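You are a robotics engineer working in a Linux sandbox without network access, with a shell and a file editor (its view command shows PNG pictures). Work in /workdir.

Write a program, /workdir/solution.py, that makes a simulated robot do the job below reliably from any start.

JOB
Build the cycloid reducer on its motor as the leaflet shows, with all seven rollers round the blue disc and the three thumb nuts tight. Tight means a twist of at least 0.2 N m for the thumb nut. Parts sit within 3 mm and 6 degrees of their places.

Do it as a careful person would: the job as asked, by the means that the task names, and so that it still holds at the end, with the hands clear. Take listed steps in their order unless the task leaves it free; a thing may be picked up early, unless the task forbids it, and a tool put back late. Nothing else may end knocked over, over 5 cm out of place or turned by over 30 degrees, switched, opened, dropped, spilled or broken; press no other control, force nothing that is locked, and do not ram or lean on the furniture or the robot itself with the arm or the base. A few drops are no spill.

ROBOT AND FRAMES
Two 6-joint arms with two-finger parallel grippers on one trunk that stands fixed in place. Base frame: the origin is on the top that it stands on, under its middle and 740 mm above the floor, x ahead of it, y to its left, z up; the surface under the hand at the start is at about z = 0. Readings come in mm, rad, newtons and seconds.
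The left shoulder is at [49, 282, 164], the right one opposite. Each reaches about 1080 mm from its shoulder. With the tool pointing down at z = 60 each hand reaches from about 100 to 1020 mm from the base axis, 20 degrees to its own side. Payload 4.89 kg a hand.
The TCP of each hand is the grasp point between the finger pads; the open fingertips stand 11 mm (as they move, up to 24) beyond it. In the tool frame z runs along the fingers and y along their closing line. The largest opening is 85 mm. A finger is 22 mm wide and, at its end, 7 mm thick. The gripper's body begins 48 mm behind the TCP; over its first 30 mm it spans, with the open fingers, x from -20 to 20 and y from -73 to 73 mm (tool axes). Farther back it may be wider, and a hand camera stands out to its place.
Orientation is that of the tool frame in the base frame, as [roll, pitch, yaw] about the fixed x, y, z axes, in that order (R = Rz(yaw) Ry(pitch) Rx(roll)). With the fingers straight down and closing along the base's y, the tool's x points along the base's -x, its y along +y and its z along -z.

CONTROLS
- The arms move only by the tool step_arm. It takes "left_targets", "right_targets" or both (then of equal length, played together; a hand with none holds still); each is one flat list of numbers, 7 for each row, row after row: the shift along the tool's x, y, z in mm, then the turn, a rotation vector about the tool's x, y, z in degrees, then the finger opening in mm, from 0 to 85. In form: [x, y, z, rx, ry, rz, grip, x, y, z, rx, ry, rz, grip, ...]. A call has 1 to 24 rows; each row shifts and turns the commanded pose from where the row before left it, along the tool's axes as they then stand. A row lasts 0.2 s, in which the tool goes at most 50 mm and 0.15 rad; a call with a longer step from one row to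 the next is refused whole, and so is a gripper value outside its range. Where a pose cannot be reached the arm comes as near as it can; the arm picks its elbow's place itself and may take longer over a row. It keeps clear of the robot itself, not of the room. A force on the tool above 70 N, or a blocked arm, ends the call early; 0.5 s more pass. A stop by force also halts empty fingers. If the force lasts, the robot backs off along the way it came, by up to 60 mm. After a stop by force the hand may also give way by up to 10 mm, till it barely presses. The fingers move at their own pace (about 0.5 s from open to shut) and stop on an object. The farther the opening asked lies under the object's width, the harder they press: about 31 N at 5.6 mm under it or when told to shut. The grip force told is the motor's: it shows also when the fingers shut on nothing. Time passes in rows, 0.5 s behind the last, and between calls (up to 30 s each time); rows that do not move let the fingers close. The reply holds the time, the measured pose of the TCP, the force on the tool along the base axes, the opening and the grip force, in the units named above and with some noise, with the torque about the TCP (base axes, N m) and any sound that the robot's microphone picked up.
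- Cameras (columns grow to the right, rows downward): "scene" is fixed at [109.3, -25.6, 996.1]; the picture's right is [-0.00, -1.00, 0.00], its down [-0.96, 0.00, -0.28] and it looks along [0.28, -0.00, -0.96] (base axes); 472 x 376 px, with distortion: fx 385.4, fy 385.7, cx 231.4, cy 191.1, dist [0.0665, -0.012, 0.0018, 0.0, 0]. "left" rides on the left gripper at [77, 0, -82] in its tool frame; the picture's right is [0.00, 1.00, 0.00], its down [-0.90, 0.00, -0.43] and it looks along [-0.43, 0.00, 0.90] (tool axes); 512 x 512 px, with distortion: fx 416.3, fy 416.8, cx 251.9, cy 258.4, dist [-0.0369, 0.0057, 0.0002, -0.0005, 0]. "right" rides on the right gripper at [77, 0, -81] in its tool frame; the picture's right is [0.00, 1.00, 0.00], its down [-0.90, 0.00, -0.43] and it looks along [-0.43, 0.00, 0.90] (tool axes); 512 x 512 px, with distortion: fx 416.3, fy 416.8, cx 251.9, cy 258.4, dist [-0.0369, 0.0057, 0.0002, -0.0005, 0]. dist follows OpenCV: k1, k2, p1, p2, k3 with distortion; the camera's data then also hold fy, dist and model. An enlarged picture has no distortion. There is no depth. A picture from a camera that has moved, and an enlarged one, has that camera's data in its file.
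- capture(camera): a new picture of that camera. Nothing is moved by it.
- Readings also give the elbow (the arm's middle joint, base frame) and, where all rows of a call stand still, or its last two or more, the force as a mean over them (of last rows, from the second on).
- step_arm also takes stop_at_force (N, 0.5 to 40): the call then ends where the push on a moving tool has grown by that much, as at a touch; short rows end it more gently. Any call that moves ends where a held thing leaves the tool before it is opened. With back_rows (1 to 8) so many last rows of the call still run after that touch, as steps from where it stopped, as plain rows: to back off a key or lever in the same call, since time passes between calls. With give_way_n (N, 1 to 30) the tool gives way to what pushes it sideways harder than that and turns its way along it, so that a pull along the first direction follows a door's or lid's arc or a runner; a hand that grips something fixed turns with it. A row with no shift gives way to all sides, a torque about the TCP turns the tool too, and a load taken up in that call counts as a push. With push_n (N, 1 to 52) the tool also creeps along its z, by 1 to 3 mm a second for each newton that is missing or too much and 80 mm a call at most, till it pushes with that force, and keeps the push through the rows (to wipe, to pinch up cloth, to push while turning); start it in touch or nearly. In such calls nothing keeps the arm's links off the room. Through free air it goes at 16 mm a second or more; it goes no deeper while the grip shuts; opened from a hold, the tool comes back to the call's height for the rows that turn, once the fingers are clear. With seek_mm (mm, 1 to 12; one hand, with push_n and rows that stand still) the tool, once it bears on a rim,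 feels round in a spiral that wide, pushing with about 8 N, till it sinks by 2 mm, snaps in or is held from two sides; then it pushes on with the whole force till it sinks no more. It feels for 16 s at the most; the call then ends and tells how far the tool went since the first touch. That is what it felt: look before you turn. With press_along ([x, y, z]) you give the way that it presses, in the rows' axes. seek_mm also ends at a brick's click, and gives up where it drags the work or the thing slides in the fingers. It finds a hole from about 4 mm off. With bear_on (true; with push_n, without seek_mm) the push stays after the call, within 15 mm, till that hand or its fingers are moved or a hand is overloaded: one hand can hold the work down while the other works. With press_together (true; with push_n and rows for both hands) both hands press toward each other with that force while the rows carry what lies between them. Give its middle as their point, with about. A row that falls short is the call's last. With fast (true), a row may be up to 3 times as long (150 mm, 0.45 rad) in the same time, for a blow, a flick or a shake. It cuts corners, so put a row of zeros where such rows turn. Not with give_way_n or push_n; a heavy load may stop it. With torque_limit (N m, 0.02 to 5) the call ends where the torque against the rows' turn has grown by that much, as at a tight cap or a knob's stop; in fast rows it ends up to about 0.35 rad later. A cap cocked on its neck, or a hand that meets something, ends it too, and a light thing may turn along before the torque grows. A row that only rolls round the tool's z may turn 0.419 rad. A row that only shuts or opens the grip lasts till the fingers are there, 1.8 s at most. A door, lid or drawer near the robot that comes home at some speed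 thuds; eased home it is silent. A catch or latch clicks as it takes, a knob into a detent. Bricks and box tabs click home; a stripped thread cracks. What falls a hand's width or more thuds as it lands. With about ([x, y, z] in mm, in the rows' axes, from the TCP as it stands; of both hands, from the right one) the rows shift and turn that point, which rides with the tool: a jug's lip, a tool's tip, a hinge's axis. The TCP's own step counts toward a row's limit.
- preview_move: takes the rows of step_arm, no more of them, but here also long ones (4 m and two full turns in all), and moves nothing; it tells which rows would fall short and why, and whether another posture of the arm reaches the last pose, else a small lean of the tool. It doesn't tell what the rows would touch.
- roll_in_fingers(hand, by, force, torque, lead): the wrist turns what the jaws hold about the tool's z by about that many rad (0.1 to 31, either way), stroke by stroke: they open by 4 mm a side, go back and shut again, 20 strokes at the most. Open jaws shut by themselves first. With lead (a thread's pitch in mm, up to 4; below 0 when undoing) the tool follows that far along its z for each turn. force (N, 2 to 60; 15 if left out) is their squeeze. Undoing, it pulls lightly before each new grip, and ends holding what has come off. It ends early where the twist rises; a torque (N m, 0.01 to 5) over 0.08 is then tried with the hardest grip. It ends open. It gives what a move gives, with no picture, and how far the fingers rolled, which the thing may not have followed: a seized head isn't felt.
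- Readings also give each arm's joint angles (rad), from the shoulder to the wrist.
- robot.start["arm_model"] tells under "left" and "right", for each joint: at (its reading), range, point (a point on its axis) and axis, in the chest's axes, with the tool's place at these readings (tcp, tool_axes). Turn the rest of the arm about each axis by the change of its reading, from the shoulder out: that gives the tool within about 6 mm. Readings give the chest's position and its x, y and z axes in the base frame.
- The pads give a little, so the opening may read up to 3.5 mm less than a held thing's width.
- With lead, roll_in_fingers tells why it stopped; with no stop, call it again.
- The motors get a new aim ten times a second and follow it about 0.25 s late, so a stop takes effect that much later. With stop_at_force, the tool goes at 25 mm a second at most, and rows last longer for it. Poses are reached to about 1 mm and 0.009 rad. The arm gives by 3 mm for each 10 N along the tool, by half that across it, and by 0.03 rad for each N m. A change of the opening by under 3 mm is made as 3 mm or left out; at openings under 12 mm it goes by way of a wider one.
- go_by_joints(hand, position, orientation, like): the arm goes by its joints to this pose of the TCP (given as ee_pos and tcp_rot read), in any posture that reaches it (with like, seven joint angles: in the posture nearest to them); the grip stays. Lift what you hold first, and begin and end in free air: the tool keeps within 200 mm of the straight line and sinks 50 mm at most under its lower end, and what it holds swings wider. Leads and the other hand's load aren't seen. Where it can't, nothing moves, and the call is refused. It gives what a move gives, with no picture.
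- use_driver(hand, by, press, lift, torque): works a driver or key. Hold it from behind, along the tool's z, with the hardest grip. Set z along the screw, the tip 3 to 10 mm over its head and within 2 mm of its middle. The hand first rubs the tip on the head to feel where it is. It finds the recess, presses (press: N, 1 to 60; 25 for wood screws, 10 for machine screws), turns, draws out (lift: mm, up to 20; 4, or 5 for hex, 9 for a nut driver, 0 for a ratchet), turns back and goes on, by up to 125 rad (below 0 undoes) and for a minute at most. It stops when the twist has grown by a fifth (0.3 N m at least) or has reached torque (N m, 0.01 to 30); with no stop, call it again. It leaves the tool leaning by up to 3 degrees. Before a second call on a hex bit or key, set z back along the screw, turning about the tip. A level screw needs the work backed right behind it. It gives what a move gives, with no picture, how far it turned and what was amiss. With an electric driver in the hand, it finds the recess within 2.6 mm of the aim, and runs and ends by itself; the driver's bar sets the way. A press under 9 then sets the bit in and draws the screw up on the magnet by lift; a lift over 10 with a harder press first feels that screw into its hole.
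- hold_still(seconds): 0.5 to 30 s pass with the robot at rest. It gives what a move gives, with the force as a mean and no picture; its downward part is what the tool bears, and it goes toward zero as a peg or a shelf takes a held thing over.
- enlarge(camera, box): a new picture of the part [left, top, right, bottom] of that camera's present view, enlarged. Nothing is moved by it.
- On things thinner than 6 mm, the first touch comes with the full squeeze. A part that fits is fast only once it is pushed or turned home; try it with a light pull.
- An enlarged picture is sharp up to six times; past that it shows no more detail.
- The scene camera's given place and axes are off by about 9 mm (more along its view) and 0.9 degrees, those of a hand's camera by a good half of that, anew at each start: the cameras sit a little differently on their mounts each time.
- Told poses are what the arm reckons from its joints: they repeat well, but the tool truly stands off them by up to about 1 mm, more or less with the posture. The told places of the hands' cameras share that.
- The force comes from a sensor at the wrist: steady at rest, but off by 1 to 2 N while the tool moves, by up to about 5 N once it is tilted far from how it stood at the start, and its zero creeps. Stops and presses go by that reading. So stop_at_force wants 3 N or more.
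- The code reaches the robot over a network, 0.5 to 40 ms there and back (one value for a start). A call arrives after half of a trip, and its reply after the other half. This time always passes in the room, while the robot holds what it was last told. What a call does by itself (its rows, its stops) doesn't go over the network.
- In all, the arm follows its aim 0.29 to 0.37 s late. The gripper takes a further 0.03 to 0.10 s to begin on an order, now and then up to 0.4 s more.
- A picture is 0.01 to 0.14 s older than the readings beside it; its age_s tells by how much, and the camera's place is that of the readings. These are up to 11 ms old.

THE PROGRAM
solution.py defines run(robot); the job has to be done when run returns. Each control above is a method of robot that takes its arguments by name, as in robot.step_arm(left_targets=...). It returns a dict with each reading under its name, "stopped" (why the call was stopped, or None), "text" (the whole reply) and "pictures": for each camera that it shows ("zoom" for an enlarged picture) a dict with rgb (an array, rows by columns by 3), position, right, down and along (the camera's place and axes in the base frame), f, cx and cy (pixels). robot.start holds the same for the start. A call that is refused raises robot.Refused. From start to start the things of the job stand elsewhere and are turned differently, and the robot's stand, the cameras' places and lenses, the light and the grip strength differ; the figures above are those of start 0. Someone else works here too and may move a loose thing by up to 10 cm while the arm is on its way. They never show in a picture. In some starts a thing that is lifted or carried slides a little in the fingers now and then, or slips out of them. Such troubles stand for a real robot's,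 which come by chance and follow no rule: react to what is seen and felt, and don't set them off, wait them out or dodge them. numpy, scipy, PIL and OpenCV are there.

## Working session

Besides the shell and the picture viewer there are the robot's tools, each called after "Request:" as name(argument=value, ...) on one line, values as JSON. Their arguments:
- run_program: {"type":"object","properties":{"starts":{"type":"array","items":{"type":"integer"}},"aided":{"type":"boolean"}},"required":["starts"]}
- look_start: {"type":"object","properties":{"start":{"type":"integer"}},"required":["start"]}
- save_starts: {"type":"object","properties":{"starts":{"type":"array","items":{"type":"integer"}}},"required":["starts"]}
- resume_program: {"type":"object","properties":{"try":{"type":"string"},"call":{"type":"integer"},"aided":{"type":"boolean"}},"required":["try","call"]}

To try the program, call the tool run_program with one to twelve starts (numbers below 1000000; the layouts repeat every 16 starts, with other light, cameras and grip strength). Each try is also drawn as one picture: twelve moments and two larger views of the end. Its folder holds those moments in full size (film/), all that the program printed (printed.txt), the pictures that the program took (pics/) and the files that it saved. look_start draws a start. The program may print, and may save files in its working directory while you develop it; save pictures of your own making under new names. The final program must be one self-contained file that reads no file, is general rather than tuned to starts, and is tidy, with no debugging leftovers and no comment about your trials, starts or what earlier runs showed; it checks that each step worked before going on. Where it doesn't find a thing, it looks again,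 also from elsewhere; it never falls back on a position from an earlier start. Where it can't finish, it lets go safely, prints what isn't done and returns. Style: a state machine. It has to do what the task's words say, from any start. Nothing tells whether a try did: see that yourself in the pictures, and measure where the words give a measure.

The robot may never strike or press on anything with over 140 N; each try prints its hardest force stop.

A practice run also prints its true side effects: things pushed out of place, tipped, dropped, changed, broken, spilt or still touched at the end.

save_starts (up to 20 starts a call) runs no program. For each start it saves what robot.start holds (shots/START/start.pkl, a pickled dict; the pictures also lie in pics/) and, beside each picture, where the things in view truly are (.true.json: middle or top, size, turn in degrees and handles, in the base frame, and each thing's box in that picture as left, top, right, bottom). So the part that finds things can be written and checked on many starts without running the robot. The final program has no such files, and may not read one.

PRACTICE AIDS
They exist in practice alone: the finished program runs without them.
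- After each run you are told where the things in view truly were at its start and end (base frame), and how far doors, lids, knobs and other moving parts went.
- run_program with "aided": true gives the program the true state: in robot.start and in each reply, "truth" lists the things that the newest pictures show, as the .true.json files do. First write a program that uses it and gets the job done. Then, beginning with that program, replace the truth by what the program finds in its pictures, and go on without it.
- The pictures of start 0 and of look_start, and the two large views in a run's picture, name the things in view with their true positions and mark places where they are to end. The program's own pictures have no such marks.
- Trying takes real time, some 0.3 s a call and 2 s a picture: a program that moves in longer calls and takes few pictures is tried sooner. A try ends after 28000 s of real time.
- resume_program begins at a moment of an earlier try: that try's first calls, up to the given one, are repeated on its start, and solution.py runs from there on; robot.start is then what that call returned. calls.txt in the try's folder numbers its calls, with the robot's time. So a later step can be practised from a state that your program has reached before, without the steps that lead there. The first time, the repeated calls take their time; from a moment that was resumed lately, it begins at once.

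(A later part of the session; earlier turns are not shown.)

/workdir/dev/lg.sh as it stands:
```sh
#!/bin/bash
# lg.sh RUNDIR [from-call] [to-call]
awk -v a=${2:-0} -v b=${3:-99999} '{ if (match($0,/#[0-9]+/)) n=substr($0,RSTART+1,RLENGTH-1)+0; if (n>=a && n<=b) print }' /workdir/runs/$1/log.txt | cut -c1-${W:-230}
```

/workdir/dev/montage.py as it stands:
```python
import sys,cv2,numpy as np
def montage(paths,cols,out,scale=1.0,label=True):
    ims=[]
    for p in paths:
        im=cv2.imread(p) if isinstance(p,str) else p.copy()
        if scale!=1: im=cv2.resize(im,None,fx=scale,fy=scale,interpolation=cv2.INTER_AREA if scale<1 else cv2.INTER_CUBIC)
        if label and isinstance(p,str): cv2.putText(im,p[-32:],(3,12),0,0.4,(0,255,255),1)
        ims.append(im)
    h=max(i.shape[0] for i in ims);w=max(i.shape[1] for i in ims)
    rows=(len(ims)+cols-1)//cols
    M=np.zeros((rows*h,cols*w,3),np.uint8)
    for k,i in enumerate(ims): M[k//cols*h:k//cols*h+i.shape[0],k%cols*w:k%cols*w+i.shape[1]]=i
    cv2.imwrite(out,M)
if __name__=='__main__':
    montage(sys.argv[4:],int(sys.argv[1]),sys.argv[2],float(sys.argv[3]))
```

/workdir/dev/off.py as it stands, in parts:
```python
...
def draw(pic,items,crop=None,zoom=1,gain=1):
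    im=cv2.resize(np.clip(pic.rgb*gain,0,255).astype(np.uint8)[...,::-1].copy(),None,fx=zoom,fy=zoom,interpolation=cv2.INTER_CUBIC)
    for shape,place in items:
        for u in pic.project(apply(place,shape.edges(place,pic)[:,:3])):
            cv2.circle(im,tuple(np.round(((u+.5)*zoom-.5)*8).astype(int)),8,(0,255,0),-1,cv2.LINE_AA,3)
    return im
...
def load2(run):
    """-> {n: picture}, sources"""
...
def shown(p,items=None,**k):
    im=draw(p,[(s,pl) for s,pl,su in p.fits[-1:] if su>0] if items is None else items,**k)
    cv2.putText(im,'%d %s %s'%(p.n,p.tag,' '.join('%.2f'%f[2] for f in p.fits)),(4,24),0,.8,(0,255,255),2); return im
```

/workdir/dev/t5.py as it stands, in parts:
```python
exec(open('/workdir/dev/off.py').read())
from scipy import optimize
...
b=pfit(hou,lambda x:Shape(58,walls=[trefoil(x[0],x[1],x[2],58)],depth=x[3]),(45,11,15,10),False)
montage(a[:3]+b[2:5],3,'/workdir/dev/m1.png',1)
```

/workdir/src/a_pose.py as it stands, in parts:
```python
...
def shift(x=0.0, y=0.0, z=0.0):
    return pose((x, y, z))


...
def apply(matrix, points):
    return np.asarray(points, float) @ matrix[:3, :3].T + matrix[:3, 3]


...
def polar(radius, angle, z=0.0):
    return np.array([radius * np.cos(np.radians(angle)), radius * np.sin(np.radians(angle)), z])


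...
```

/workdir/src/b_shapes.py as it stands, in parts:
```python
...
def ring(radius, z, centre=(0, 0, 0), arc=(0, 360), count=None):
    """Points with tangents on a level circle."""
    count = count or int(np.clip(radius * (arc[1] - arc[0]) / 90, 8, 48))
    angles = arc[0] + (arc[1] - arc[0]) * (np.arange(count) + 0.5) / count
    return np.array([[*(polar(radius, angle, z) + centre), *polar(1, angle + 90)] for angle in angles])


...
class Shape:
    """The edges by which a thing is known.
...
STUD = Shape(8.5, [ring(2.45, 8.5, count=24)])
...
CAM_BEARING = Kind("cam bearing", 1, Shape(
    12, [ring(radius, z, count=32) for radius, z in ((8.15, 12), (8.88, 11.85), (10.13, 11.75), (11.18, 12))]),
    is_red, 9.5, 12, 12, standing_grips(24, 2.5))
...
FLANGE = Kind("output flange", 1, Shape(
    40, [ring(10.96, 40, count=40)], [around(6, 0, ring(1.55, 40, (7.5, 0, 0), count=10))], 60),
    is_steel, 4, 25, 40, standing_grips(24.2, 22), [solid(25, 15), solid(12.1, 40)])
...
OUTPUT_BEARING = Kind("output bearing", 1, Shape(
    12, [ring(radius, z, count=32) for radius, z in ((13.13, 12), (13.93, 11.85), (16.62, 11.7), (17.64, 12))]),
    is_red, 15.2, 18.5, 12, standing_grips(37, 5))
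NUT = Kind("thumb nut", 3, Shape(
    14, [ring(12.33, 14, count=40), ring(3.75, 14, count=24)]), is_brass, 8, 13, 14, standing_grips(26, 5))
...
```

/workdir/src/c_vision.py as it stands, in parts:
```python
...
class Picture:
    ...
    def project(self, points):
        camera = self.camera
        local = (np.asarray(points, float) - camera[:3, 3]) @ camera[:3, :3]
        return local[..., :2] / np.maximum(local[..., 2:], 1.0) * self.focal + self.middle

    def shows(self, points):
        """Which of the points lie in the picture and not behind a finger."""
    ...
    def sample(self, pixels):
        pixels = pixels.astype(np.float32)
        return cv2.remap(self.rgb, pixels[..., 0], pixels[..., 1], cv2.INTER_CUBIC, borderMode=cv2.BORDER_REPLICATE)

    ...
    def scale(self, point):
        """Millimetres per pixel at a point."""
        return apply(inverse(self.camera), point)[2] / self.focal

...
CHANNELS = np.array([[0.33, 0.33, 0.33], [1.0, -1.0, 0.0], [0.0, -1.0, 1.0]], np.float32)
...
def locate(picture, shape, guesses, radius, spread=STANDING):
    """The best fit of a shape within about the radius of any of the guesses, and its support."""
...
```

```bash
cd /workdir; cat > dev/t.py <<'E'
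exec(open('dev/off.py').read())
cv2.setNumThreads(1)
import collections
# radial edge profile (mean gradient) round the fitted axis, per run
SH={'CB':(CAM_BEARING.shape,7,13),'OB':(OUTPUT_BEARING.shape,12,19.5),'STUD':(STUD,1,3.5),'NUT':(NUT.shape,2.5,14)}
R=collections.defaultdict(list)
for run in sorted(glob.glob('runs/020_start*')):
    P,H=load2(run[5:])
    for name,(sh,lo,hi) in SH.items():
        for p in P.values():
            for s,pl,su in p.fits[-1:]:
                if s is sh and p.tag in('approach','pick','check','align') and su>.45:
                    rs=np.arange(lo,hi,.02); ang=np.arange(0,360,10)
                    pts=np.array([[polar(r,a,sh.level) for r in rs] for a in ang]); w=apply(pl,pts)
                    img=p.sample(p.project(w)); ok=p.shows(w).all(1)
                    g=ndimage.gaussian_filter1d(img@CHANNELS.T,max(1,p.scale(pl[:3,3])/.02),axis=1,order=1)
                    g=np.linalg.norm(g,axis=2)[ok].mean(0)
                    pk=[i for i in range(1,len(rs)-1) if g[i]>=g[i-1] and g[i]>g[i+1] and g[i]>.25*g.max()]
                    R[name].append('%s %d %s %.2f %s'%(run[10:],p.n,p.tag[:4],su,' '.join('%.2f(%d)'%(rs[i],g[i]/g.max()*9) for i in pk)))
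for k in R:
    print(k); print('\n'.join(R[k][:60 if k!='NUT' else 16]))
E
python3 dev/t.py
```

```text
CB
tart16 124 appr 0.91 8.18(8) 8.94(8) 9.26(6) 10.02(5) 10.38(9) 11.24(5)
tart16 128 pick 0.95 8.18(8) 8.92(9) 9.42(5) 9.82(4) 10.38(8) 11.20(6)
tart16 142 appr 0.86 7.14(3) 8.18(7) 8.96(7) 9.18(8) 10.08(9) 10.34(7) 11.22(3)
tart16 166 appr 0.88 7.14(2) 8.16(7) 8.94(7) 9.16(8) 10.08(9) 10.32(7) 11.20(3)
tart16 170 pick 0.95 8.14(7) 8.90(9) 9.28(4) 9.92(2) 10.34(8) 11.20(4)
tart16 174 alig 0.95 8.14(7) 8.88(9) 9.26(4) 9.90(3) 10.32(8) 11.16(4) 12.50(3)
tart16 182 chec 0.91 7.36(6) 8.16(9) 8.92(7) 9.16(6) 10.06(6) 10.34(7) 11.20(6) 12.28(3)
tart17 120 appr 0.89 8.14(7) 9.04(9) 10.24(8) 11.24(5)
tart17 124 pick 0.93 8.14(8) 8.96(8) 9.30(2) 10.32(9) 11.24(5)
tart17 128 alig 0.92 8.08(7) 8.90(8) 9.28(2) 10.26(9) 11.22(5) 12.52(3)
tart17 140 chec 0.90 7.30(8) 7.70(2) 8.16(9) 8.98(8) 10.12(8) 10.30(8) 11.22(6) 12.24(4)
tart18 119 appr 0.87 7.40(5) 8.18(3) 8.92(4) 9.12(7) 10.12(9) 10.38(4) 11.18(4) 11.96(3)
tart18 123 pick 0.69 7.10(4) 7.74(4) 7.96(6) 8.14(4) 8.54(5) 8.94(8) 9.26(6) 9.74(2) 10.04(9) 10.18(7) 10.66(4) 11.20(6) 11.46(3) 12.26(3)
tart18 137 appr 0.92 7.16(2) 8.16(7) 8.92(8) 9.16(7) 10.06(9) 10.34(7) 11.18(4)
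tart18 141 pick 0.95 8.16(7) 8.90(9) 9.30(4) 9.92(4) 10.36(8) 11.20(5)
tart18 145 alig 0.96 8.14(7) 8.86(9) 9.26(4) 9.86(4) 10.32(7) 11.16(6) 12.52(3)
tart18 153 chec 0.90 7.30(4) 8.18(9) 8.92(6) 9.18(5) 10.10(4) 10.38(7) 11.22(5) 12.30(2)
tart22 124 appr 0.91 8.12(7) 8.96(9) 10.24(8) 11.18(6)
tart22 128 pick 0.96 8.06(7) 8.90(9) 9.30(2) 10.24(8) 11.18(6)
tart22 132 alig 0.92 8.08(7) 8.88(8) 9.28(3) 9.78(2) 10.24(9) 11.18(6) 12.52(3)
tart22 141 chec 0.87 7.46(4) 8.14(9) 9.10(8) 10.08(8) 11.18(5) 12.22(4)
tart24 121 appr 0.83 7.18(2) 7.70(2) 8.16(6) 9.10(8) 10.10(9) 10.30(6) 11.20(4)
tart24 125 pick 0.90 7.88(2) 8.16(6) 8.90(8) 9.26(3) 9.94(2) 10.34(9) 11.22(4)
tart24 129 alig 0.90 8.12(7) 8.86(9) 9.20(3) 9.88(2) 10.30(8) 11.18(4) 12.40(2)
tart24 137 chec 0.92 7.42(4) 8.18(9) 8.92(8) 9.16(6) 10.10(7) 10.38(7) 11.20(6) 12.28(2)
tart26 156 appr 0.78 7.20(2) 7.70(2) 8.14(6) 9.12(9) 10.14(8) 11.24(3)
tart26 160 pick 0.89 8.16(7) 8.98(8) 9.34(3) 10.34(9) 11.26(4)
tart26 164 alig 0.90 8.10(7) 8.92(8) 10.28(9) 11.22(5) 12.48(2)
tart26 172 chec 0.93 7.32(5) 8.16(8) 8.98(9) 10.12(7) 10.32(8) 11.22(6) 12.28(3)
tart27 118 appr 0.86 7.18(2) 8.16(7) 9.10(8) 10.10(9) 11.20(3)
tart27 122 pick 0.94 8.16(8) 8.94(8) 9.28(2) 10.36(9) 11.22(3)
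tart27 126 alig 0.76 7.96(4) 8.74(9) 9.74(6) 10.18(7) 11.20(6) 12.02(3)
tart27 139 appr 0.90 8.14(8) 8.96(9) 10.34(8) 11.22(6)
tart27 143 pick 0.94 8.14(6) 8.90(9) 9.28(4) 9.90(3) 10.32(7) 11.18(5) 12.52(3)
tart27 147 alig 0.95 8.12(7) 8.88(9) 9.28(4) 9.86(4) 10.32(7) 11.18(7) 12.52(4)
tart27 155 chec 0.90 7.44(4) 8.16(9) 8.94(7) 10.10(4) 10.36(7) 11.22(6) 12.30(2)
tart28 164 appr 0.82 7.26(3) 8.18(5) 9.12(7) 10.12(9) 11.22(2)
tart28 168 pick 0.95 8.14(6) 8.92(9) 10.32(8) 11.20(3)
tart28 182 appr 0.87 7.16(3) 8.18(7) 8.98(8) 9.12(8) 10.08(9) 10.34(7) 11.20(4)
tart28 186 pick 0.96 8.14(8) 8.92(8) 9.30(3) 10.34(9) 11.22(3)
tart28 190 alig 0.95 8.14(7) 8.88(9) 9.26(4) 9.86(4) 10.32(7) 11.18(6) 12.52(3)
tart28 199 chec 0.90 7.18(5) 7.64(2) 8.18(9) 8.94(7) 9.16(7) 10.12(6) 10.36(7) 11.22(6) 12.28(3)
tart29 118 appr 0.87 8.18(8) 8.96(8) 9.18(9) 10.08(8) 10.34(8) 11.22(4) 12.40(2)
tart29 122 pick 0.95 8.16(8) 8.90(9) 9.30(4) 9.88(3) 10.34(8) 11.20(4)
tart29 126 alig 0.95 8.14(7) 8.88(9) 9.26(3) 9.86(3) 10.32(8) 11.18(4) 12.54(2)
tart29 134 chec 0.92 7.22(6) 8.18(9) 8.94(8) 9.18(5) 10.10(5) 10.36(8) 11.22(6) 12.30(2)
tart30 124 appr 0.84 7.22(2) 8.18(6) 9.06(8) 10.10(9) 11.22(5)
tart30 128 pick 0.93 7.86(2) 8.18(7) 8.96(8) 9.30(3) 9.98(2) 10.36(9) 11.26(4)
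tart30 132 alig 0.90 8.12(8) 8.88(9) 9.22(3) 9.86(2) 10.30(8) 11.22(5) 12.42(2)
tart30 142 chec 0.92 7.24(3) 7.46(4) 8.18(8) 8.96(9) 10.10(7) 10.36(7) 11.24(6) 12.30(3)
tart31 121 appr 0.89 7.16(2) 8.16(8) 8.92(9) 9.14(7) 10.06(7) 10.34(8) 11.20(6)
tart31 125 pick 0.98 8.16(7) 8.88(9) 9.26(4) 9.92(4) 10.34(7) 11.18(5) 12.50(2)
tart31 129 alig 0.93 8.12(7) 8.86(9) 9.24(4) 9.88(4) 10.30(7) 11.18(6) 12.46(3)
tart31 137 chec 0.91 7.32(5) 8.16(9) 8.90(7) 9.14(6) 10.08(6) 10.36(7) 11.20(6) 12.28(3)
tart4 122 appr 0.88 8.18(8) 9.00(9) 10.36(8) 11.26(5)
tart4 126 pick 0.94 8.18(7) 8.96(9) 9.40(5) 9.92(4) 10.40(7) 11.28(5) 12.72(2)
tart4 149 appr 0.89 8.20(8) 9.00(9) 10.38(8) 11.26(6)
tart4 153 pick 0.96 8.18(7) 8.96(9) 9.42(6) 9.92(5) 10.42(7) 11.28(5) 12.74(2)
tart4 175 appr 0.92 8.18(8) 8.94(8) 9.48(8) 9.84(6) 10.38(9) 11.22(6) 12.06(2) 12.44(2)
tart4 179 pick 0.82 8.30(6) 9.00(5) 9.60(8) 10.52(9) 11.34(4)
OB
tart16 426 appr 0.91 13.16(6) 14.02(9) 16.70(8) 17.70(3)
tart16 430 pick 0.93 13.12(8) 13.90(9) 14.22(4) 16.80(8) 17.68(2)
tart16 434 alig 0.97 13.12(6) 13.86(9) 14.16(6) 16.34(4) 16.78(7) 17.60(4) 18.90(4)
tart16 442 chec 0.88 13.20(8) 14.00(9) 16.60(7) 16.90(8) 17.76(8) 18.88(4)
tart17 361 appr 0.94 13.14(4) 14.02(9) 16.58(8) 17.68(3)
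tart17 365 pick 0.91 13.12(7) 13.90(9) 16.46(3) 16.80(7) 17.66(3)
tart17 369 alig 0.95 12.70(2) 13.12(6) 13.86(9) 14.14(6) 16.38(4) 16.76(7) 17.64(4) 18.80(4)
tart17 377 chec 0.86 13.20(8) 14.00(9) 16.62(6) 16.88(8) 17.76(7) 18.18(2) 18.82(4)
tart18 385 appr 0.81 12.22(2) 13.22(5) 14.08(9) 16.72(7) 17.80(4)
tart18 389 pick 0.89 12.90(2) 13.22(8) 14.00(8) 14.30(5) 16.52(3) 16.92(9) 17.78(5) 18.98(3)
tart18 393 alig 0.94 13.14(7) 13.92(9) 16.34(2) 16.78(8) 17.68(4) 18.82(4)
tart18 401 chec 0.60 12.18(2) 12.64(3) 12.76(3) 13.44(8) 14.14(8) 14.48(6) 16.48(6) 16.86(9) 17.68(6) 18.00(7) 18.76(3) 19.10(5)
tart18 404 chec 0.95 12.58(2) 13.14(5) 13.92(9) 16.64(8) 17.60(4) 18.58(4)
tart18 407 chec 0.95 13.08(6) 13.98(9) 16.66(8) 17.62(5) 18.60(5)
tart22 374 appr 0.94 13.10(5) 14.00(9) 16.64(8) 17.66(3)
tart22 378 pick 0.89 13.08(8) 13.92(9) 16.76(8) 17.64(3)
tart22 382 alig 0.87 13.08(6) 13.88(9) 16.68(8) 17.62(4) 18.88(4)
tart22 390 chec 0.82 13.16(6) 14.08(9) 16.80(8) 17.74(5) 18.22(3) 18.80(4)
tart24 368 appr 0.97 13.18(5) 13.96(9) 16.68(6) 17.72(5)
tart24 372 pick 0.94 13.16(7) 13.92(9) 16.46(3) 16.84(8) 17.70(5)
tart24 376 alig 0.96 12.66(2) 13.12(6) 13.88(9) 14.12(5) 16.40(4) 16.78(7) 17.64(3) 18.76(3)
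tart24 384 chec 0.84 13.20(8) 14.10(9) 16.64(8) 16.90(8) 17.76(8) 18.36(2) 18.82(4)
tart26 436 appr 0.63 13.22(7) 14.06(9) 16.92(8) 17.84(6)
tart26 440 pick 0.60 13.18(7) 14.06(9) 14.56(7) 16.40(5) 17.00(7) 17.94(7) 19.28(3)
tart26 461 appr 0.65 13.22(5) 14.14(9) 16.82(8) 17.82(4)
tart26 465 pick 0.90 13.20(7) 14.04(9) 16.88(7) 17.82(4)
tart26 469 alig 0.82 13.16(5) 13.88(9) 14.20(8) 16.32(4) 16.78(7) 17.64(5) 18.96(5)
tart26 477 chec 0.51 13.22(7) 14.22(8) 16.84(9) 17.88(6) 18.92(4)
tart26 480 chec 0.94 12.44(2) 13.06(7) 13.96(9) 16.62(8) 17.66(6) 18.66(4)
tart26 483 chec 0.93 13.04(8) 14.02(9) 16.62(8) 17.66(6) 18.66(5)
tart27 431 appr 0.84 13.16(5) 14.06(9) 16.60(8) 17.68(3)
tart27 435 pick 0.86 13.12(6) 13.90(9) 14.22(6) 16.42(4) 16.80(6) 17.66(4) 18.82(2)
tart27 439 alig 0.88 13.10(4) 13.86(9) 14.22(5) 16.36(4) 16.78(6) 17.66(4) 18.88(3)
tart27 447 chec 0.86 13.22(8) 14.02(9) 16.64(6) 16.92(8) 17.80(7) 18.90(3)
tart28 427 appr 0.90 13.16(4) 14.08(9) 16.60(8) 17.70(3)
tart28 431 pick 0.88 13.14(6) 13.92(9) 14.26(6) 16.82(7) 17.70(3)
tart28 435 alig 0.93 12.74(2) 13.12(6) 13.86(9) 14.18(6) 16.36(4) 16.76(7) 17.62(6) 18.86(4)
tart28 443 chec 0.84 13.22(7) 14.02(9) 14.18(8) 16.62(7) 16.92(8) 17.78(7) 18.26(2) 18.40(2) 18.86(5)
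tart29 373 appr 0.93 13.14(5) 14.00(9) 16.68(7) 17.70(4)
tart29 377 pick 0.84 13.12(7) 13.92(8) 16.78(9) 17.68(5)
tart29 381 alig 0.91 12.68(2) 13.12(5) 13.88(9) 16.40(5) 16.76(7) 17.68(3) 18.82(3)
tart29 389 chec 0.84 13.22(8) 14.00(9) 16.60(7) 16.88(8) 17.76(5) 18.18(3) 18.84(4)
tart30 519 appr 0.85 12.30(2) 13.16(5) 13.98(9) 16.72(8) 17.72(5)
tart30 523 pick 0.85 13.18(6) 13.98(9) 16.84(7) 17.76(5)
tart30 537 appr 0.90 12.24(2) 13.18(5) 14.04(9) 16.76(7) 17.76(5)
tart30 541 pick 0.90 13.18(8) 13.98(9) 16.86(8) 17.76(4)
tart30 564 appr 0.90 12.24(2) 13.20(5) 14.04(9) 16.74(7) 17.76(4)
tart30 568 pick 0.92 13.18(8) 14.00(9) 16.86(8) 17.76(4)
tart30 572 alig 0.90 12.68(2) 13.12(6) 13.94(9) 16.74(8) 17.72(2) 18.80(3)
tart30 580 chec 0.68 13.24(7) 14.12(9) 16.94(8) 17.86(6) 18.32(2) 18.90(3)
tart31 407 appr 0.97 13.14(5) 14.02(9) 16.58(8) 16.80(7) 17.66(4)
tart31 411 pick 0.93 13.16(6) 13.90(9) 14.22(5) 16.48(3) 16.82(7) 17.68(3)
tart31 415 alig 0.98 13.12(5) 13.84(9) 14.14(6) 16.38(4) 16.78(6) 17.60(5) 18.82(4)
tart31 423 chec 0.84 13.18(6) 14.14(9) 16.64(8) 16.88(7) 17.76(6) 18.82(5)
tart4 514 appr 0.89 13.20(4) 14.12(9) 16.70(8) 17.74(3)
tart4 518 pick 0.91 13.18(7) 13.98(9) 16.88(8) 17.74(3)
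tart4 522 alig 0.90 13.14(5) 13.88(9) 14.12(8) 16.32(5) 16.78(7) 17.62(3) 18.92(4)
tart4 530 chec 0.57 13.18(6) 14.20(8) 16.80(9) 17.86(5) 18.40(2) 18.84(4)
tart4 533 chec 0.95 13.02(7) 13.96(9) 16.62(8) 17.66(6) 18.66(4)
tart4 536 chec 0.94 12.50(3) 13.10(7) 14.02(9) 16.60(8) 17.66(5) 18.62(5)
STUD
tart16 443 chec 0.72 1.48(3) 2.56(9) 3.30(2)
tart16 470 chec 0.57 1.60(9) 2.10(8) 2.40(8) 2.94(2)
tart16 497 chec 0.64 1.10(3) 2.44(7) 2.98(9) 3.34(3)
tart17 378 chec 0.56 2.14(8) 2.40(9) 2.76(3) 2.90(3) 3.22(2)
tart17 405 chec 0.57 1.42(4) 2.24(5) 2.60(9) 3.20(3)
tart17 434 chec 0.65 1.60(7) 2.32(9)
tart18 408 chec 0.75 1.52(6) 2.40(9) 2.74(4) 3.26(3)
tart18 441 chec 0.73 2.40(9) 3.08(3) 3.36(2)
tart18 468 chec 0.59 1.56(5) 1.88(7) 2.44(9) 2.82(2)
tart22 391 chec 0.63 1.60(3) 1.94(9) 2.42(5) 2.92(2)
tart22 418 chec 0.62 1.58(4) 1.90(3) 2.40(9)
tart22 445 chec 0.62 1.60(4) 2.26(9) 2.74(3) 3.08(2) 3.36(2)
tart24 385 chec 0.80 1.40(9) 1.88(3) 2.28(3) 2.58(7) 3.02(4) 3.38(2)
tart24 416 chec 0.75 1.58(3) 1.78(2) 1.84(2) 1.94(2) 2.28(9) 2.42(7) 2.68(3) 3.06(3) 3.24(3)
tart24 443 chec 0.73 1.52(7) 1.70(4) 2.50(9) 2.76(3) 3.02(3) 3.36(3)
tart26 484 chec 0.72 1.64(6) 2.42(9)
tart26 511 chec 0.59 1.48(9) 2.50(6) 3.02(3)
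tart26 544 chec 0.50 1.68(9) 2.42(8)
tart27 448 chec 0.77 2.40(9) 2.62(3) 2.80(2)
tart27 475 chec 0.64 1.62(3) 2.44(9) 2.72(3) 3.06(3)
tart27 523 chec 0.74 1.56(7) 2.18(3) 2.44(9) 2.94(2) 3.20(2)
tart28 444 chec 0.84 1.60(8) 1.84(3) 1.88(3) 2.30(9) 2.84(3) 3.12(3) 3.36(3)
tart28 471 chec 0.73 1.52(3) 2.50(9) 3.02(3)
tart28 499 chec 0.60 1.62(4) 2.24(7) 2.40(9) 2.64(2) 2.74(2)
tart29 390 chec 0.64 1.54(3) 2.48(9) 2.86(2) 2.96(2)
tart29 417 chec 0.72 1.88(9) 2.40(5) 2.88(2) 2.94(2) 3.20(2)
tart29 444 chec 0.75 1.54(9) 1.94(4) 2.40(6)
tart30 581 chec 0.78 2.40(9) 2.92(2)
tart30 608 chec 0.78 1.62(5) 2.48(9) 3.04(2) 3.12(2)
tart30 661 chec 0.72 2.40(9) 2.66(2) 2.92(2)
tart31 424 chec 0.73 2.30(6) 2.62(9) 2.88(3) 3.30(2)
tart31 451 chec 0.76 1.56(8) 1.74(4) 1.92(3) 2.08(3) 2.40(9) 2.88(2) 3.06(2) 3.34(2)
tart31 478 chec 0.86 2.46(9) 2.76(2) 3.24(2)
tart4 537 chec 0.71 1.62(5) 2.44(9)
tart4 564 chec 0.64 1.42(2) 1.70(2) 1.84(2) 2.32(7) 2.66(9)
tart4 591 chec 0.63 1.58(9) 2.06(8) 2.44(8) 2.86(2) 3.20(2)
NUT
tart16 448 appr 0.98 3.12(3) 3.76(9) 12.38(6)
tart16 452 pick 1.00 2.98(4) 3.78(9) 12.38(5) 13.40(3) 13.62(2)
tart16 456 alig 0.99 2.96(4) 3.76(9) 12.34(6) 13.34(3)
tart16 469 chec 0.96 3.28(4) 3.48(4) 3.78(9) 12.42(6) 13.06(4)
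tart16 475 appr 0.97 3.14(4) 3.76(9) 12.36(5)
tart16 479 pick 0.96 2.98(4) 3.76(9) 12.34(5) 13.36(2)
tart16 483 alig 0.97 2.98(4) 3.76(9) 12.34(8) 13.32(2)
tart16 496 chec 1.00 3.26(2) 3.78(9) 12.42(7)
tart16 502 appr 0.96 3.10(5) 3.76(9) 12.36(5) 13.24(3)
tart16 506 pick 0.97 3.00(5) 3.78(9) 12.40(5) 13.44(3)
tart16 510 alig 0.91 3.02(4) 3.76(9) 12.36(6) 13.36(4)
tart16 523 chec 0.91 3.04(5) 3.78(9) 12.40(6) 13.42(4)
tart16 526 chec 0.94 3.12(6) 3.74(9) 12.36(7) 13.00(4)
tart16 529 chec 0.97 3.74(8) 12.34(9) 12.94(3)
tart17 383 appr 0.88 3.12(6) 3.76(9) 12.38(5) 13.16(3)
tart17 387 pick 0.99 3.02(2) 3.76(9) 12.40(6) 13.36(2)
```

```bash
cd /workdir; W=200 dev/lg.sh 020_start16 118 172 | grep -v preview; cat > dev/shows.py <<'E'
# shows.py COLS SCALE RUN:n ...
exec(open('/workdir/dev/off.py').read())
C={}; ims=[]
for a in sys.argv[3:]:
    r,n=a.split(':'); r=r.replace('/','_start')
    if r not in C: C[r]=load2(r)[0]
    ims+=[shown(C[r][int(k)]) for k in n.split(',')]
montage(ims,int(sys.argv[1]),'/workdir/dev/m1.png',float(sys.argv[2]))
E
python3 dev/shows.py 4 0.5 020/16:142,146 020/18:119,123 020/4:209,384 020/30:318,409,344,274 020/27:341,126 020/31:214,298 020/26:353 020/30:367
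```

```text
   #118 t176/363 l   w85.3 F[ 0.4 -0.2  0.2] at [ 60. 820. 430.]  
   #119 t181/367 r   w85.3 F[ 0.2 -0.7  0.3] at [ 407. -328.  430.]  
   #120 t182/368 r   w85.3 F[ 0.2 -0.3 -0.3] at [ 401. -250.  430.]  
APPROACH 1 cam bearing right [24, 2.5, 90, -15, np.int64(-7), 9.5]
   #123 t187/372 r   w34.0 F[0.2 0.  0. ] at [ 553. -179.   71.]  
   pic 124 CAM_BEARING: moved [0.94 0.51 0.  ] tilt [-0. -0.] yaw 0.0 support 0.91
PICK 1 cam bearing 
   #125 t188/374 r   w34.0 F[0.3 0.3 0. ] at [ 554. -178.   62.]  
   #126 t191/376 r  stop=8 w34.0 F[0.1 0.5 0. ] at [ 554. -179.   27.]  
   #127 t192/377 r   w23.9 F[ 0.   0.4 -0.2] at [ 554. -179.   27.]  
   pic 128 CAM_BEARING: moved [-0.42  0.34  0.  ] tilt [-0.   -0.09] yaw -0.0 support 0.95
   #129 t194/380 r  stop=12 w23.9 F[ 0.5 -0.1 -1. ] at [ 554. -179.   35.]  
PUT_DOWN 1 cam bearing 
   #131 t198/384 r   w23.9 F[-0.3  0.7 -0.2] at [ 486. -200.   42.]  
   #132 t200/387 r  stop=4 w23.9 F[-0.1  0.5  0.4] at [ 486. -200.   27.]  stopped in row 8 (right hand): touch
   #133 t202/388 r   w34.0 F[-0.3  0.3 -0.2] at [ 486. -200.   27.]  
   #134 t204/390 r   w34.0 F[-0.1 -0.2 -0.7] at [ 485. -200.   72.]  
REVIEW 1 cam bearing 
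   #136 t207/392 r   w84.8 F[ 0.6 -0.6  0. ] at [293. -85. 165.]  
   pic 137 OUTLINE: moved [ 0.02 -0.41 -0.  ] tilt [ 0. -0.] yaw -0.0 support 0.85
CHOOSE 1 cam bearing 
APPROACH 1 cam bearing right [24, 2.5, 105, 0, np.int64(0), 0]
   #141 t211/397 r   w34.0 F[ 0.3 -0.1  0.2] at [ 485. -200.   69.]  
   pic 142 CAM_BEARING: moved [-0.13 -0.13  0.  ] tilt [ 0. -0.] yaw 0.0 support 0.86
PICK 1 cam bearing 
   #143 t212/399 r   w34.0 F[ 0.3 -0.3  0.4] at [ 485. -201.   61.]  
   #144 t214/401 r  stop=8 w34.0 F[-0.1  0.2  0.2] at [ 485. -200.   26.]  
   #145 t216/403 r   w16.0 F[0.1 0.1 0.2] at [ 485. -200.   26.]  
   pic 146 CAM_BEARING: moved [ 1.89 -2.42 -0.  ] tilt [0.   0.01] yaw -0.0 support 0.34
  TROUBLE the fingers do not hold the cam bearing well
RECOVER 1 cam bearing 
   #147 t218/404 r   w34.0 F[0.1 0.2 0. ] at [ 485. -200.   26.]  
   #148 t221/407 r   w34.0 F[-0.1 -0.6 -0.5] at [ 485. -200.  140.]  
CHOOSE 1 cam bearing 
SEARCH 1 cam bearing 
   #150 t223/408 r   w85.3 F[ 0.5 -0.3 -0.3] at [ 476. -202.  244.]  
   found [('cam bearing', 449, -235, 0)]
   #157 t226/415 r   w85.3 F[0.2 0.1 0.4] at [ 441. -239.  117.]  
   pic 158 CAM_BEARING: moved [-0.53 -0.26  0.99] tilt [0.12 0.14] yaw -0.0 support 0.95
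   #160 t230/420 r   w85.3 F[-0.2  0.   0.6] at [ 452. -243.  118.]  
   pic 161 CAM_BEARING: moved [ 0.19 -0.82  1.56] tilt [0.16 0.23] yaw -0.0 support 0.99
   triangulated [158, 161] at [ 448.75 -235.14   -0.09] lean 1.2 yaw -0.0 support 0.95
CHOOSE 1 cam bearing 
APPROACH 1 cam bearing right [24, 2.5, 0, 0, np.int64(0), 0]
   #165 t235/426 r   w34.4 F[ 0.2 -0.1  0.8] at [ 449. -235.   69.]  
   pic 166 CAM_BEARING: moved [ 0.13 -0.28  0.  ] tilt [-0.  0.] yaw -0.0 support 0.88
PICK 1 cam bearing 
   #167 t236/428 r   w34.4 F[-0.1  0.2  0.6] at [ 449. -235.   61.]  
   #168 t239/430 r  stop=8 w34.4 F[0.5 0.  0.5] at [ 449. -235.   26.]  
   #169 t240/431 r   w23.5 F[0.  0.  0.3] at [ 449. -235.   26.]  
   pic 170 CAM_BEARING: moved [0.05 0.97 0.  ] tilt [-0.05 -0.  ] yaw -0.0 support 0.95
   #171 t242/434 r  stop=12 w23.5 F[ 0.3  0.1 -0.9] at [ 449. -235.   35.]  
CARRY 1 cam bearing 
```

View /workdir/dev/m1.png

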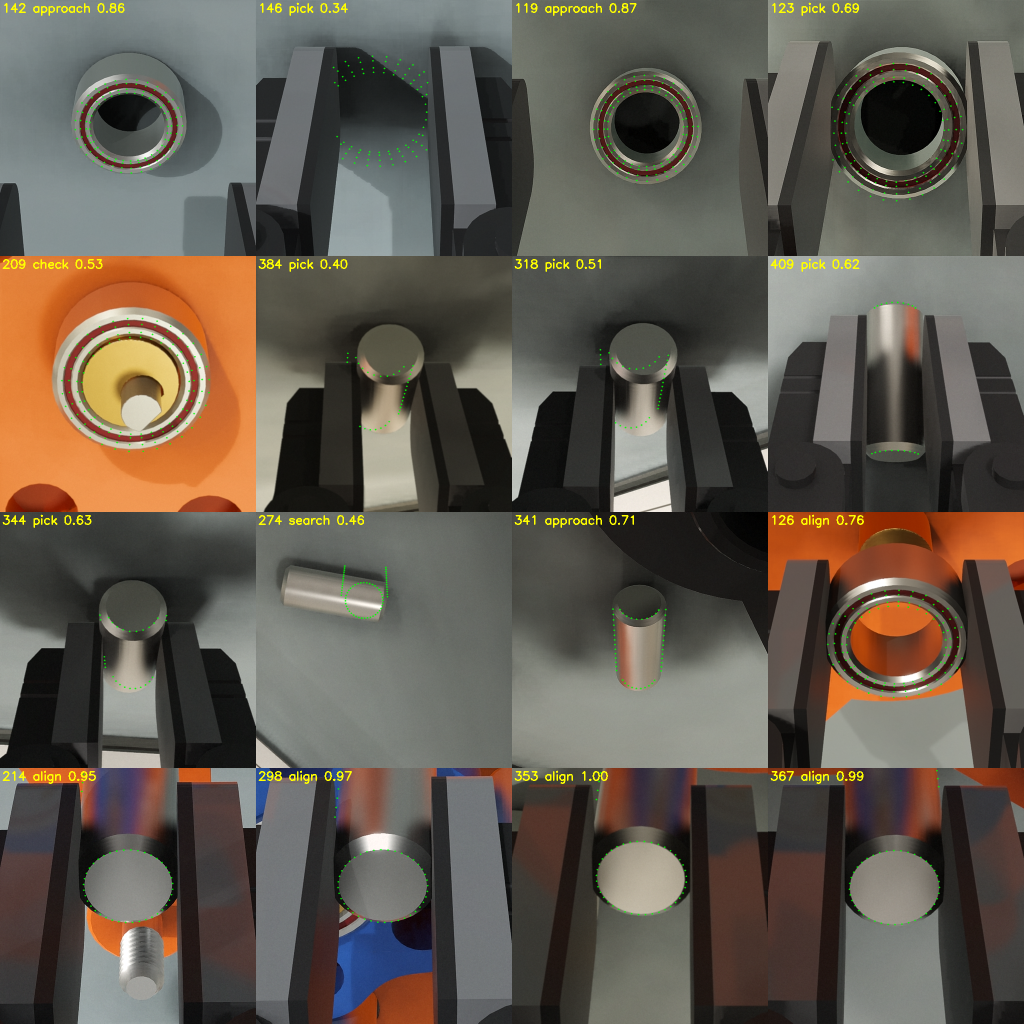

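```bash
cd /workdir; for s in 4 30 27; do echo == $s; grep -A14 "held thing left" runs/020_start$s/log.txt | grep -v "^--" | grep "TROUBLE\|found\|triang\|left the tool" | grep -v "TROUBLE stopped" | cut -c1-170; grep -B4 "#.*held thing left" runs/020_start$s/log.txt | grep "stop=12" | cut -c1-100; done; W=170 dev/lg.sh 020_start30 255 370 | grep -v "preview\|^   #.* F\[.*\] at \[.*\]  $"
```

```text
== 4
   #129 t172/360 r   w16.0 F[-0.2  0.1 -0.8] at [ 293. -128.  132.]  stopped in row 5 (right hand): the held thing left the tool
   found [('cam bearing', 296, -118, 0)]
   triangulated [141, 144] at [ 296.64 -118.28    0.44] lean 3.1 yaw 0.0 support 0.66
   #156 t197/393 r   w16.3 F[-0.2  0.4  0.2] at [290. -45. 139.]  heard: thud | stopped in row 9 (right hand): the held thing left the tool
   found [('cam bearing', 302, -80, 0)]
   triangulated [168, 171] at [301.56 -80.28   0.23] lean 1.3 yaw -0.0 support 0.89
   #313 t365/627 r   w4.6 F[-0.3  0.2 -0.3] at [401.  83.  96.]  stopped in row 4 (right hand): the held thing left the tool
   found [('lying roller', 399, 119, 0), ('lying roller', 340, -50, 0)]
   triangulated [325, 328] at [399.56 120.92  -0.05] lean 0.6 yaw -38.6 support 0.91
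   #468 t550/925 l   w37.6 F[-0.3 -0.6 -0.2] at [370. 182.  81.]  stopped in row 7 (left hand): the held thing left the tool
   found [('cover', 391, 227, 0)]
   triangulated [480, 483] at [389.48 227.53  -0.76] lean 0.4 yaw 148.7 support 0.92
   #609 t1025/2324 l   w17.9 F[-0.6 -0.8 -0.2] at [ 228. -134.  120.]  stopped in row 9 (left hand): the held thing left the tool
   found [('thumb nut', 214, -160, 0)]
   triangulated [621, 624] at [ 215.03 -160.27    0.16] lean 1.0 yaw -0.0 support 0.85
   #127 t171/358 r  stop=12 w23.6 F[-0.2  0.6 -0.7] at [ 293. -128.   34.]  
   #154 t195/390 r  stop=12 w23.9 F[-0.2  0.4 -0.9] at [ 296. -118.   34.]  
   #311 t364/625 r  stop=12 w12.2 F[-0.2  0.4 -0.6] at [428.  98.  54.]  
   #466 t548/923 l  stop=12 w45.2 F[-0.2 -0.5 -0.6] at [410. 272.  38.]  
   #607 t1022/2321 l  stop=12 w25.1 F[-0.6 -0.9 -0.6] at [ 178. -256.   37.]  
== 30
   #259 t322/560 l   w3.9 F[ 0.6 -0.1 -0.1] at [406.  87.  95.]  stopped in row 5 (left hand): the held thing left the tool
   found [('roller', 438, 94, 0), ('roller', 261, 21, 0)]
   found [('lying roller', 449, 84, 0), ('lying roller', 231, 110, 0)]
   #321 t405/667 l   w3.1 F[ 1.4 -1.3  0.3] at [415. 101.  85.]  stopped in row 18 (left hand): the held thing left the tool
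   found [('roller', 402, 124, 0)]
   found [('lying roller', 411, 124, 0), ('lying roller', 231, 111, 0)]
   triangulated [333, 336] at [410.89 124.56   0.06] lean 1.0 yaw 14.2 support 0.86
   #387 t484/791 l   w3.9 F[ 0.8 -1.   0.9] at [226.  -9. 157.]  heard: thud | stopped in row 8 (left hand): the held thing left the tool
   found [('roller', 136, 8, 0), ('roller', 174, 130, 0)]
   found [('lying roller', 254, -43, 0), ('lying roller', 233, 109, 0)]
   triangulated [398, 401] at [254.19 -41.62   0.3 ] lean 0.3 yaw 18.8 support 0.82
   #544 t686/1087 l   w28.8 F[ 0.2 -0.1  1.1] at [202. -78. 103.]  stopped in row 8 (left hand): the held thing left the tool
   found [('output bearing', 206, -108, 0)]
   triangulated [556, 559] at [ 205.3  -107.38    0.37] lean 0.5 yaw 0.0 support 0.90
   #620 t906/1949 l   w17.9 F[ 0.5 -0.2  0.8] at [286.  44. 141.]  heard: thud | stopped in row 7 (left hand): the held thing left the tool
   found [('thumb nut', 321, 55, 0)]
   triangulated [631, 634] at [320.7   55.21   0.63] lean 0.2 yaw -0.0 support 0.95
   #257 t320/558 l  stop=12 w12.0 F[ 0.2 -0.9  0.3] at [449.  88.  54.]  
   #319 t401/662 l  stop=12 w12.0 F[-0.1  0.1 -0.2] at [444.  92.  36.]  
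   #385 t482/786 l  stop=12 w11.5 F[ 0.4 -0.2  0. ] at [236. -50.  53.]  
   #542 t684/1084 l  stop=12 w36.4 F[ 0.2 -0.3 -0.1] at [ 210. -175.   36.]  
   #618 t904/1946 l  stop=12 w25.5 F[ 0.2 -0.1  0. ] at [338.  54.  36.]  
== 27
   #322 t397/666 l   w3.6 F[0.9 0.  0.4] at [368.  91. 158.]  stopped in row 12 (left hand): the held thing left the tool
   found [('roller', 321, -77, 0), ('roller', 360, 150, 0)]
   found [('lying roller', 367, 143, 0), ('lying roller', 392, 12, 0)]
   triangulated [333, 336] at [367.4  144.05  -0.81] lean 1.0 yaw 113.5 support 0.75
   #320 t394/662 l  stop=12 w11.5 F[-0.3  0.1  0.1] at [475. 221.  54.]  
   pic 256 ROLLER: moved [-0.2   0.01  0.  ] tilt [-0.01 -0.02] yaw -0.0 support 0.91
CARRY 7 roller 
   #259 t322/560 l   w3.9 F[ 0.6 -0.1 -0.1] at [406.  87.  95.]  stopped in row 5 (left hand): the held thing left the tool
  TROUBLE stopped in row 5 (left hand): the held thing left the tool; the commanded pose is now the measured one
RECOVER 7 roller 
CHOOSE 7 roller 
SEARCH 7 roller 
   found [('roller', 438, 94, 0), ('roller', 261, 21, 0)]
   found [('lying roller', 449, 84, 0), ('lying roller', 231, 110, 0)]
   pic 271 ROLLER: moved [  9.23 -10.09   0.34] tilt [ 0.5  -4.14] yaw 0.0 support 0.50
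   pic 274 ROLLER: moved [-1.76 -9.5   1.48] tilt [-2.3  -1.97] yaw -0.0 support 0.46
   pic 278 ROLLER: moved [13.56  6.54  5.84] tilt [9.1  4.91] yaw -0.4 support 0.50
   triangulated [271, 278] at [447.37  92.89  -4.76] lean 6.2 yaw 0.2 support 0.30
   pic 282 ROLLER: moved [11.64 -8.2   4.12] tilt [ 0.49 -0.31] yaw 0.0 support 0.49
   pic 285 LYING_ROLLER: moved [-0.45  0.2  -0.1 ] tilt [-1.21  0.06] yaw 178.3 support 0.87
   pic 289 LYING_ROLLER: moved [-0.76  0.21  0.4 ] tilt [-1.49  0.06] yaw 179.0 support 0.93
   triangulated [285, 289] at [448.88  84.87   0.14] lean 0.5 yaw 127.7 support 0.87
CHOOSE 7 roller 
APPROACH 7 roller left [12, 21.5, 315, 0, np.int64(0), 0]
   pic 294 ROLLER: moved [ 0.27  0.24 -0.  ] tilt [-0. -0.] yaw 0.0 support 0.86
PICK 7 roller 
   pic 298 ROLLER: moved [ 0.56 -0.06  0.  ] tilt [0.02 0.03] yaw -0.0 support 0.92
CARRY 7 roller 
   #301 t382/632 l   w12.0 F[-0.3  0.4  0.6] rel [-0.23 -0.1  32.09] tilt [0.05 0.05] yaw 0.3  
ALIGN 7 roller 
   pic 302 ROLLER: moved [ 0.03 -0.02  0.  ] tilt [0.03 0.49] yaw -0.0 support 0.91
INSERT 7 roller 
   #303 t383/634 l   w12.0 F[ 0.  -0.3  0.5] rel [-0.26  0.22 22.19] tilt [0.05 0.05] yaw 0.3  
   #304 t386/644 l  stop=5 w12.0 F[ 0.5 -0.5  1.6] rel [ 0.   -0.45 -0.11] tilt [0.05 0.05] yaw 0.3  stopped in row 11 (left hand): touch
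RELEASE 7 roller 
   #305 t387/646 l   w17.6 F[ 0.4 -0.1  0.7] rel [-0.1  -0.43 -0.11] tilt [0.05 0.05] yaw 0.3  
CHECK 7 roller 
   pic 309 OUTLINE: moved [ 0.03 -0.27  0.  ] tilt [0. 0.] yaw -0.0 support 0.87
   pic 310 ROLLER: moved [-0.15  0.03  0.  ] tilt [-0. -0.] yaw -0.0 support 0.92
CHOOSE 8 roller 
APPROACH 8 roller left [12, 2, 180, -35, np.int64(-7), 0]
   pic 314 LYING_ROLLER: moved [-0.31 -0.12  0.  ] tilt [-0. -0.] yaw 0.1 support 0.75
PICK 8 roller 
   pic 318 LYING_ROLLER: moved [ 2.71  1.47 -0.  ] tilt [-0.02  0.  ] yaw -1.2 support 0.51
STAND_UP 8 roller 
PUT_DOWN 8 roller 
   #321 t405/667 l   w3.1 F[ 1.4 -1.3  0.3] at [415. 101.  85.]  stopped in row 18 (left hand): the held thing left the tool
  TROUBLE stopped in row 18 (left hand): the held thing left the tool; the commanded pose is now the measured one
RECOVER 8 roller 
CHOOSE 8 roller 
SEARCH 8 roller 
   found [('roller', 402, 124, 0)]
   found [('lying roller', 411, 124, 0), ('lying roller', 231, 111, 0)]
   pic 333 LYING_ROLLER: moved [-0.09  0.88  0.27] tilt [ 0.37 -0.  ] yaw -0.4 support 0.83
   pic 336 LYING_ROLLER: moved [-1.29  1.08  1.37] tilt [ 2.31 -0.08] yaw 179.5 support 0.93
   triangulated [333, 336] at [410.89 124.56   0.06] lean 1.0 yaw 14.2 support 0.86
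CHOOSE 8 roller 
APPROACH 8 roller left [12, 2, 0, -35, np.int64(-7), 0]
   pic 340 LYING_ROLLER: moved [-0.57  0.25  0.  ] tilt [ 0. -0.] yaw -0.0 support 0.80
PICK 8 roller 
   pic 344 LYING_ROLLER: moved [0.05 0.99 0.  ] tilt [-0.02 -0.  ] yaw 1.5 support 0.63
STAND_UP 8 roller 
PUT_DOWN 8 roller 
   #349 t443/719 l  stop=4 w11.5 F[ 1.5 -1.8  0.7] at [410. 128.  23.]  stopped in row 8 (left hand): touch
REVIEW 8 roller 
   pic 354 OUTLINE: moved [-0.13  0.01  0.  ] tilt [-0.  0.] yaw 0.0 support 0.87
CHOOSE 8 roller 
APPROACH 8 roller left [12, 21.5, 255, 0, np.int64(0), 0]
   pic 359 ROLLER: moved [0.05 0.91 0.  ] tilt [-0. -0.] yaw -0.0 support 0.88
PICK 8 roller 
   pic 363 ROLLER: moved [-0.39  0.02  0.  ] tilt [-0.05  0.01] yaw 0.0 support 0.99
CARRY 8 roller 
   #366 t463/753 l   w11.5 F[ 0.5 -0.7  1.1] rel [ 0.12  0.22 32.09] tilt [ 0.09 -0.1 ] yaw -0.1  
ALIGN 8 roller 
   pic 367 ROLLER: moved [ 0.17  0.92 -0.  ] tilt [-0.  -0.3] yaw -0.0 support 0.99
  TROUBLE the roller has slid in the fingers
RECOVER 8 roller 
PUT_DOWN 8 roller 
   #370 t468/766 l  stop=4 w11.5 F[ 0.4 -0.1  2.1] at [236. -50.  47.]  stopped in row 8 (left hand): touch
```

```bash
cd /workdir; cat > dev/t.py <<'E'
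exec(open('dev/off.py').read())
P,H=load2('020_start26')
for hub,bore,z in ((7.0,3.75,9),(7.2,3.5,9),(7.4,3.75,9),(6.8,3.75,9)):
    sh=Shape(14,[ring(12.33,z,count=32),ring(hub,14,count=24),ring(bore,14,count=16)])
    ims=[]
    for n in (571,574,590,594,609,613):
        p=P[n]; g=p.fits[-1][1]; pl,su=locate(p,sh,[shift(*g[:2,3],0)],8)
        print(hub,bore,n,pl[:3,3],round(su,2),end=' | ')
        rs=np.arange(2.5,9,.02); w=apply(pl,np.array([[polar(r,a,14) for r in rs] for a in range(0,360,10)]))
        g=np.linalg.norm(ndimage.gaussian_filter1d(p.sample(p.project(w))@CHANNELS.T,max(1,p.scale(pl[:3,3])/.02),axis=1,order=1),axis=2).mean(0)
        print(' '.join('%.2f(%d)'%(rs[i],g[i]/g.max()*9) for i in range(1,len(rs)-1) if g[i]>=g[i-1] and g[i]>g[i+1] and g[i]>.3*g.max()))
        ims.append(draw(p,[(sh,pl)]))
    if hub==7.0: I=ims[2:4]
P,H=load2('020_start22')
I+=[shown(p) for p in P.values() if p.fits and p.fits[-1][0] is FLANGE.shape][:4]
montage(I,3,'dev/m1.png',.7)
E
python3 dev/t.py
```

```text
7.0 3.75 571 [ 151.99 -179.83    0.  ] 0.85 | 3.16(3) 3.94(9) 7.10(5) 7.58(3)
7.0 3.75 574 [ 151.85 -179.84    0.  ] 0.88 | 3.16(4) 3.92(9) 7.10(5) 7.58(4)
7.0 3.75 590 [ 152.07 -180.16    0.  ] 0.88 | 3.12(3) 3.96(9) 7.10(5) 7.42(3)
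7.0 3.75 594 [ 151.95 -180.28    0.  ] 0.85 | 3.96(9) 7.14(6) 7.44(3)
7.0 3.75 609 [ 235.21 -201.02    0.  ] 0.94 | 3.10(2) 3.94(9) 7.10(5) 7.44(3)
7.0 3.75 613 [ 235.24 -200.99    0.  ] 0.9 | 3.94(9) 7.12(6) 7.42(3)
7.2 3.5 571 [ 151.94 -179.9     0.  ] 0.69 | 3.28(4) 3.90(9) 7.10(5) 7.60(4)
7.2 3.5 574 [ 151.86 -179.9     0.  ] 0.71 | 3.26(4) 3.88(9) 7.12(5) 7.60(5)
7.2 3.5 590 [ 152.08 -180.11    0.  ] 0.78 | 3.16(4) 3.94(9) 7.12(5) 7.46(3)
7.2 3.5 594 [ 151.97 -180.31    0.  ] 0.89 | 3.96(9) 7.14(6) 7.42(3)
7.2 3.5 609 [ 235.2  -201.01    0.  ] 0.82 | 3.12(3) 3.94(9) 7.10(5) 7.46(4)
7.2 3.5 613 [ 235.3  -201.08    0.  ] 0.83 | 3.94(9) 7.20(6)
7.4 3.75 571 [ 152.13 -179.96    0.  ] 0.69 | 3.16(3) 3.92(9) 7.12(4) 7.28(4) 7.64(3)
7.4 3.75 574 [ 151.95 -179.75    0.  ] 0.65 | 3.12(4) 3.90(9) 7.06(5) 7.40(4) 7.54(4)
7.4 3.75 590 [ 152.17 -180.07    0.  ] 0.71 | 3.16(4) 3.94(9) 7.10(5) 7.24(4)
7.4 3.75 594 [ 151.96 -180.35    0.  ] 0.8 | 3.96(9) 7.16(5)
7.4 3.75 609 [ 235.24 -201.08    0.  ] 0.79 | 3.06(2) 3.96(9) 7.08(5) 7.36(4)
7.4 3.75 613 [ 235.27 -201.05    0.  ] 0.89 | 3.94(9) 7.16(5)
6.8 3.75 571 [ 152.04 -179.77    0.  ] 0.58 | 3.12(3) 3.94(9) 7.08(4) 7.54(3)
6.8 3.75 574 [ 151.86 -179.8     0.  ] 0.58 | 3.14(4) 3.92(9) 7.10(5) 7.56(4)
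6.8 3.75 590 [ 152.1 -180.2    0. ] 0.59 | 3.10(3) 3.98(9) 7.10(5) 7.36(4)
6.8 3.75 594 [ 152.01 -180.35    0.  ] 0.61 | 3.96(9) 7.22(5)
6.8 3.75 609 [ 235.23 -201.05    0.  ] 0.66 | 3.08(2) 3.96(9) 7.10(5) 7.38(3)
6.8 3.75 613 [ 235.3 -201.     0. ] 0.68 | 3.94(9) 7.12(5)
```

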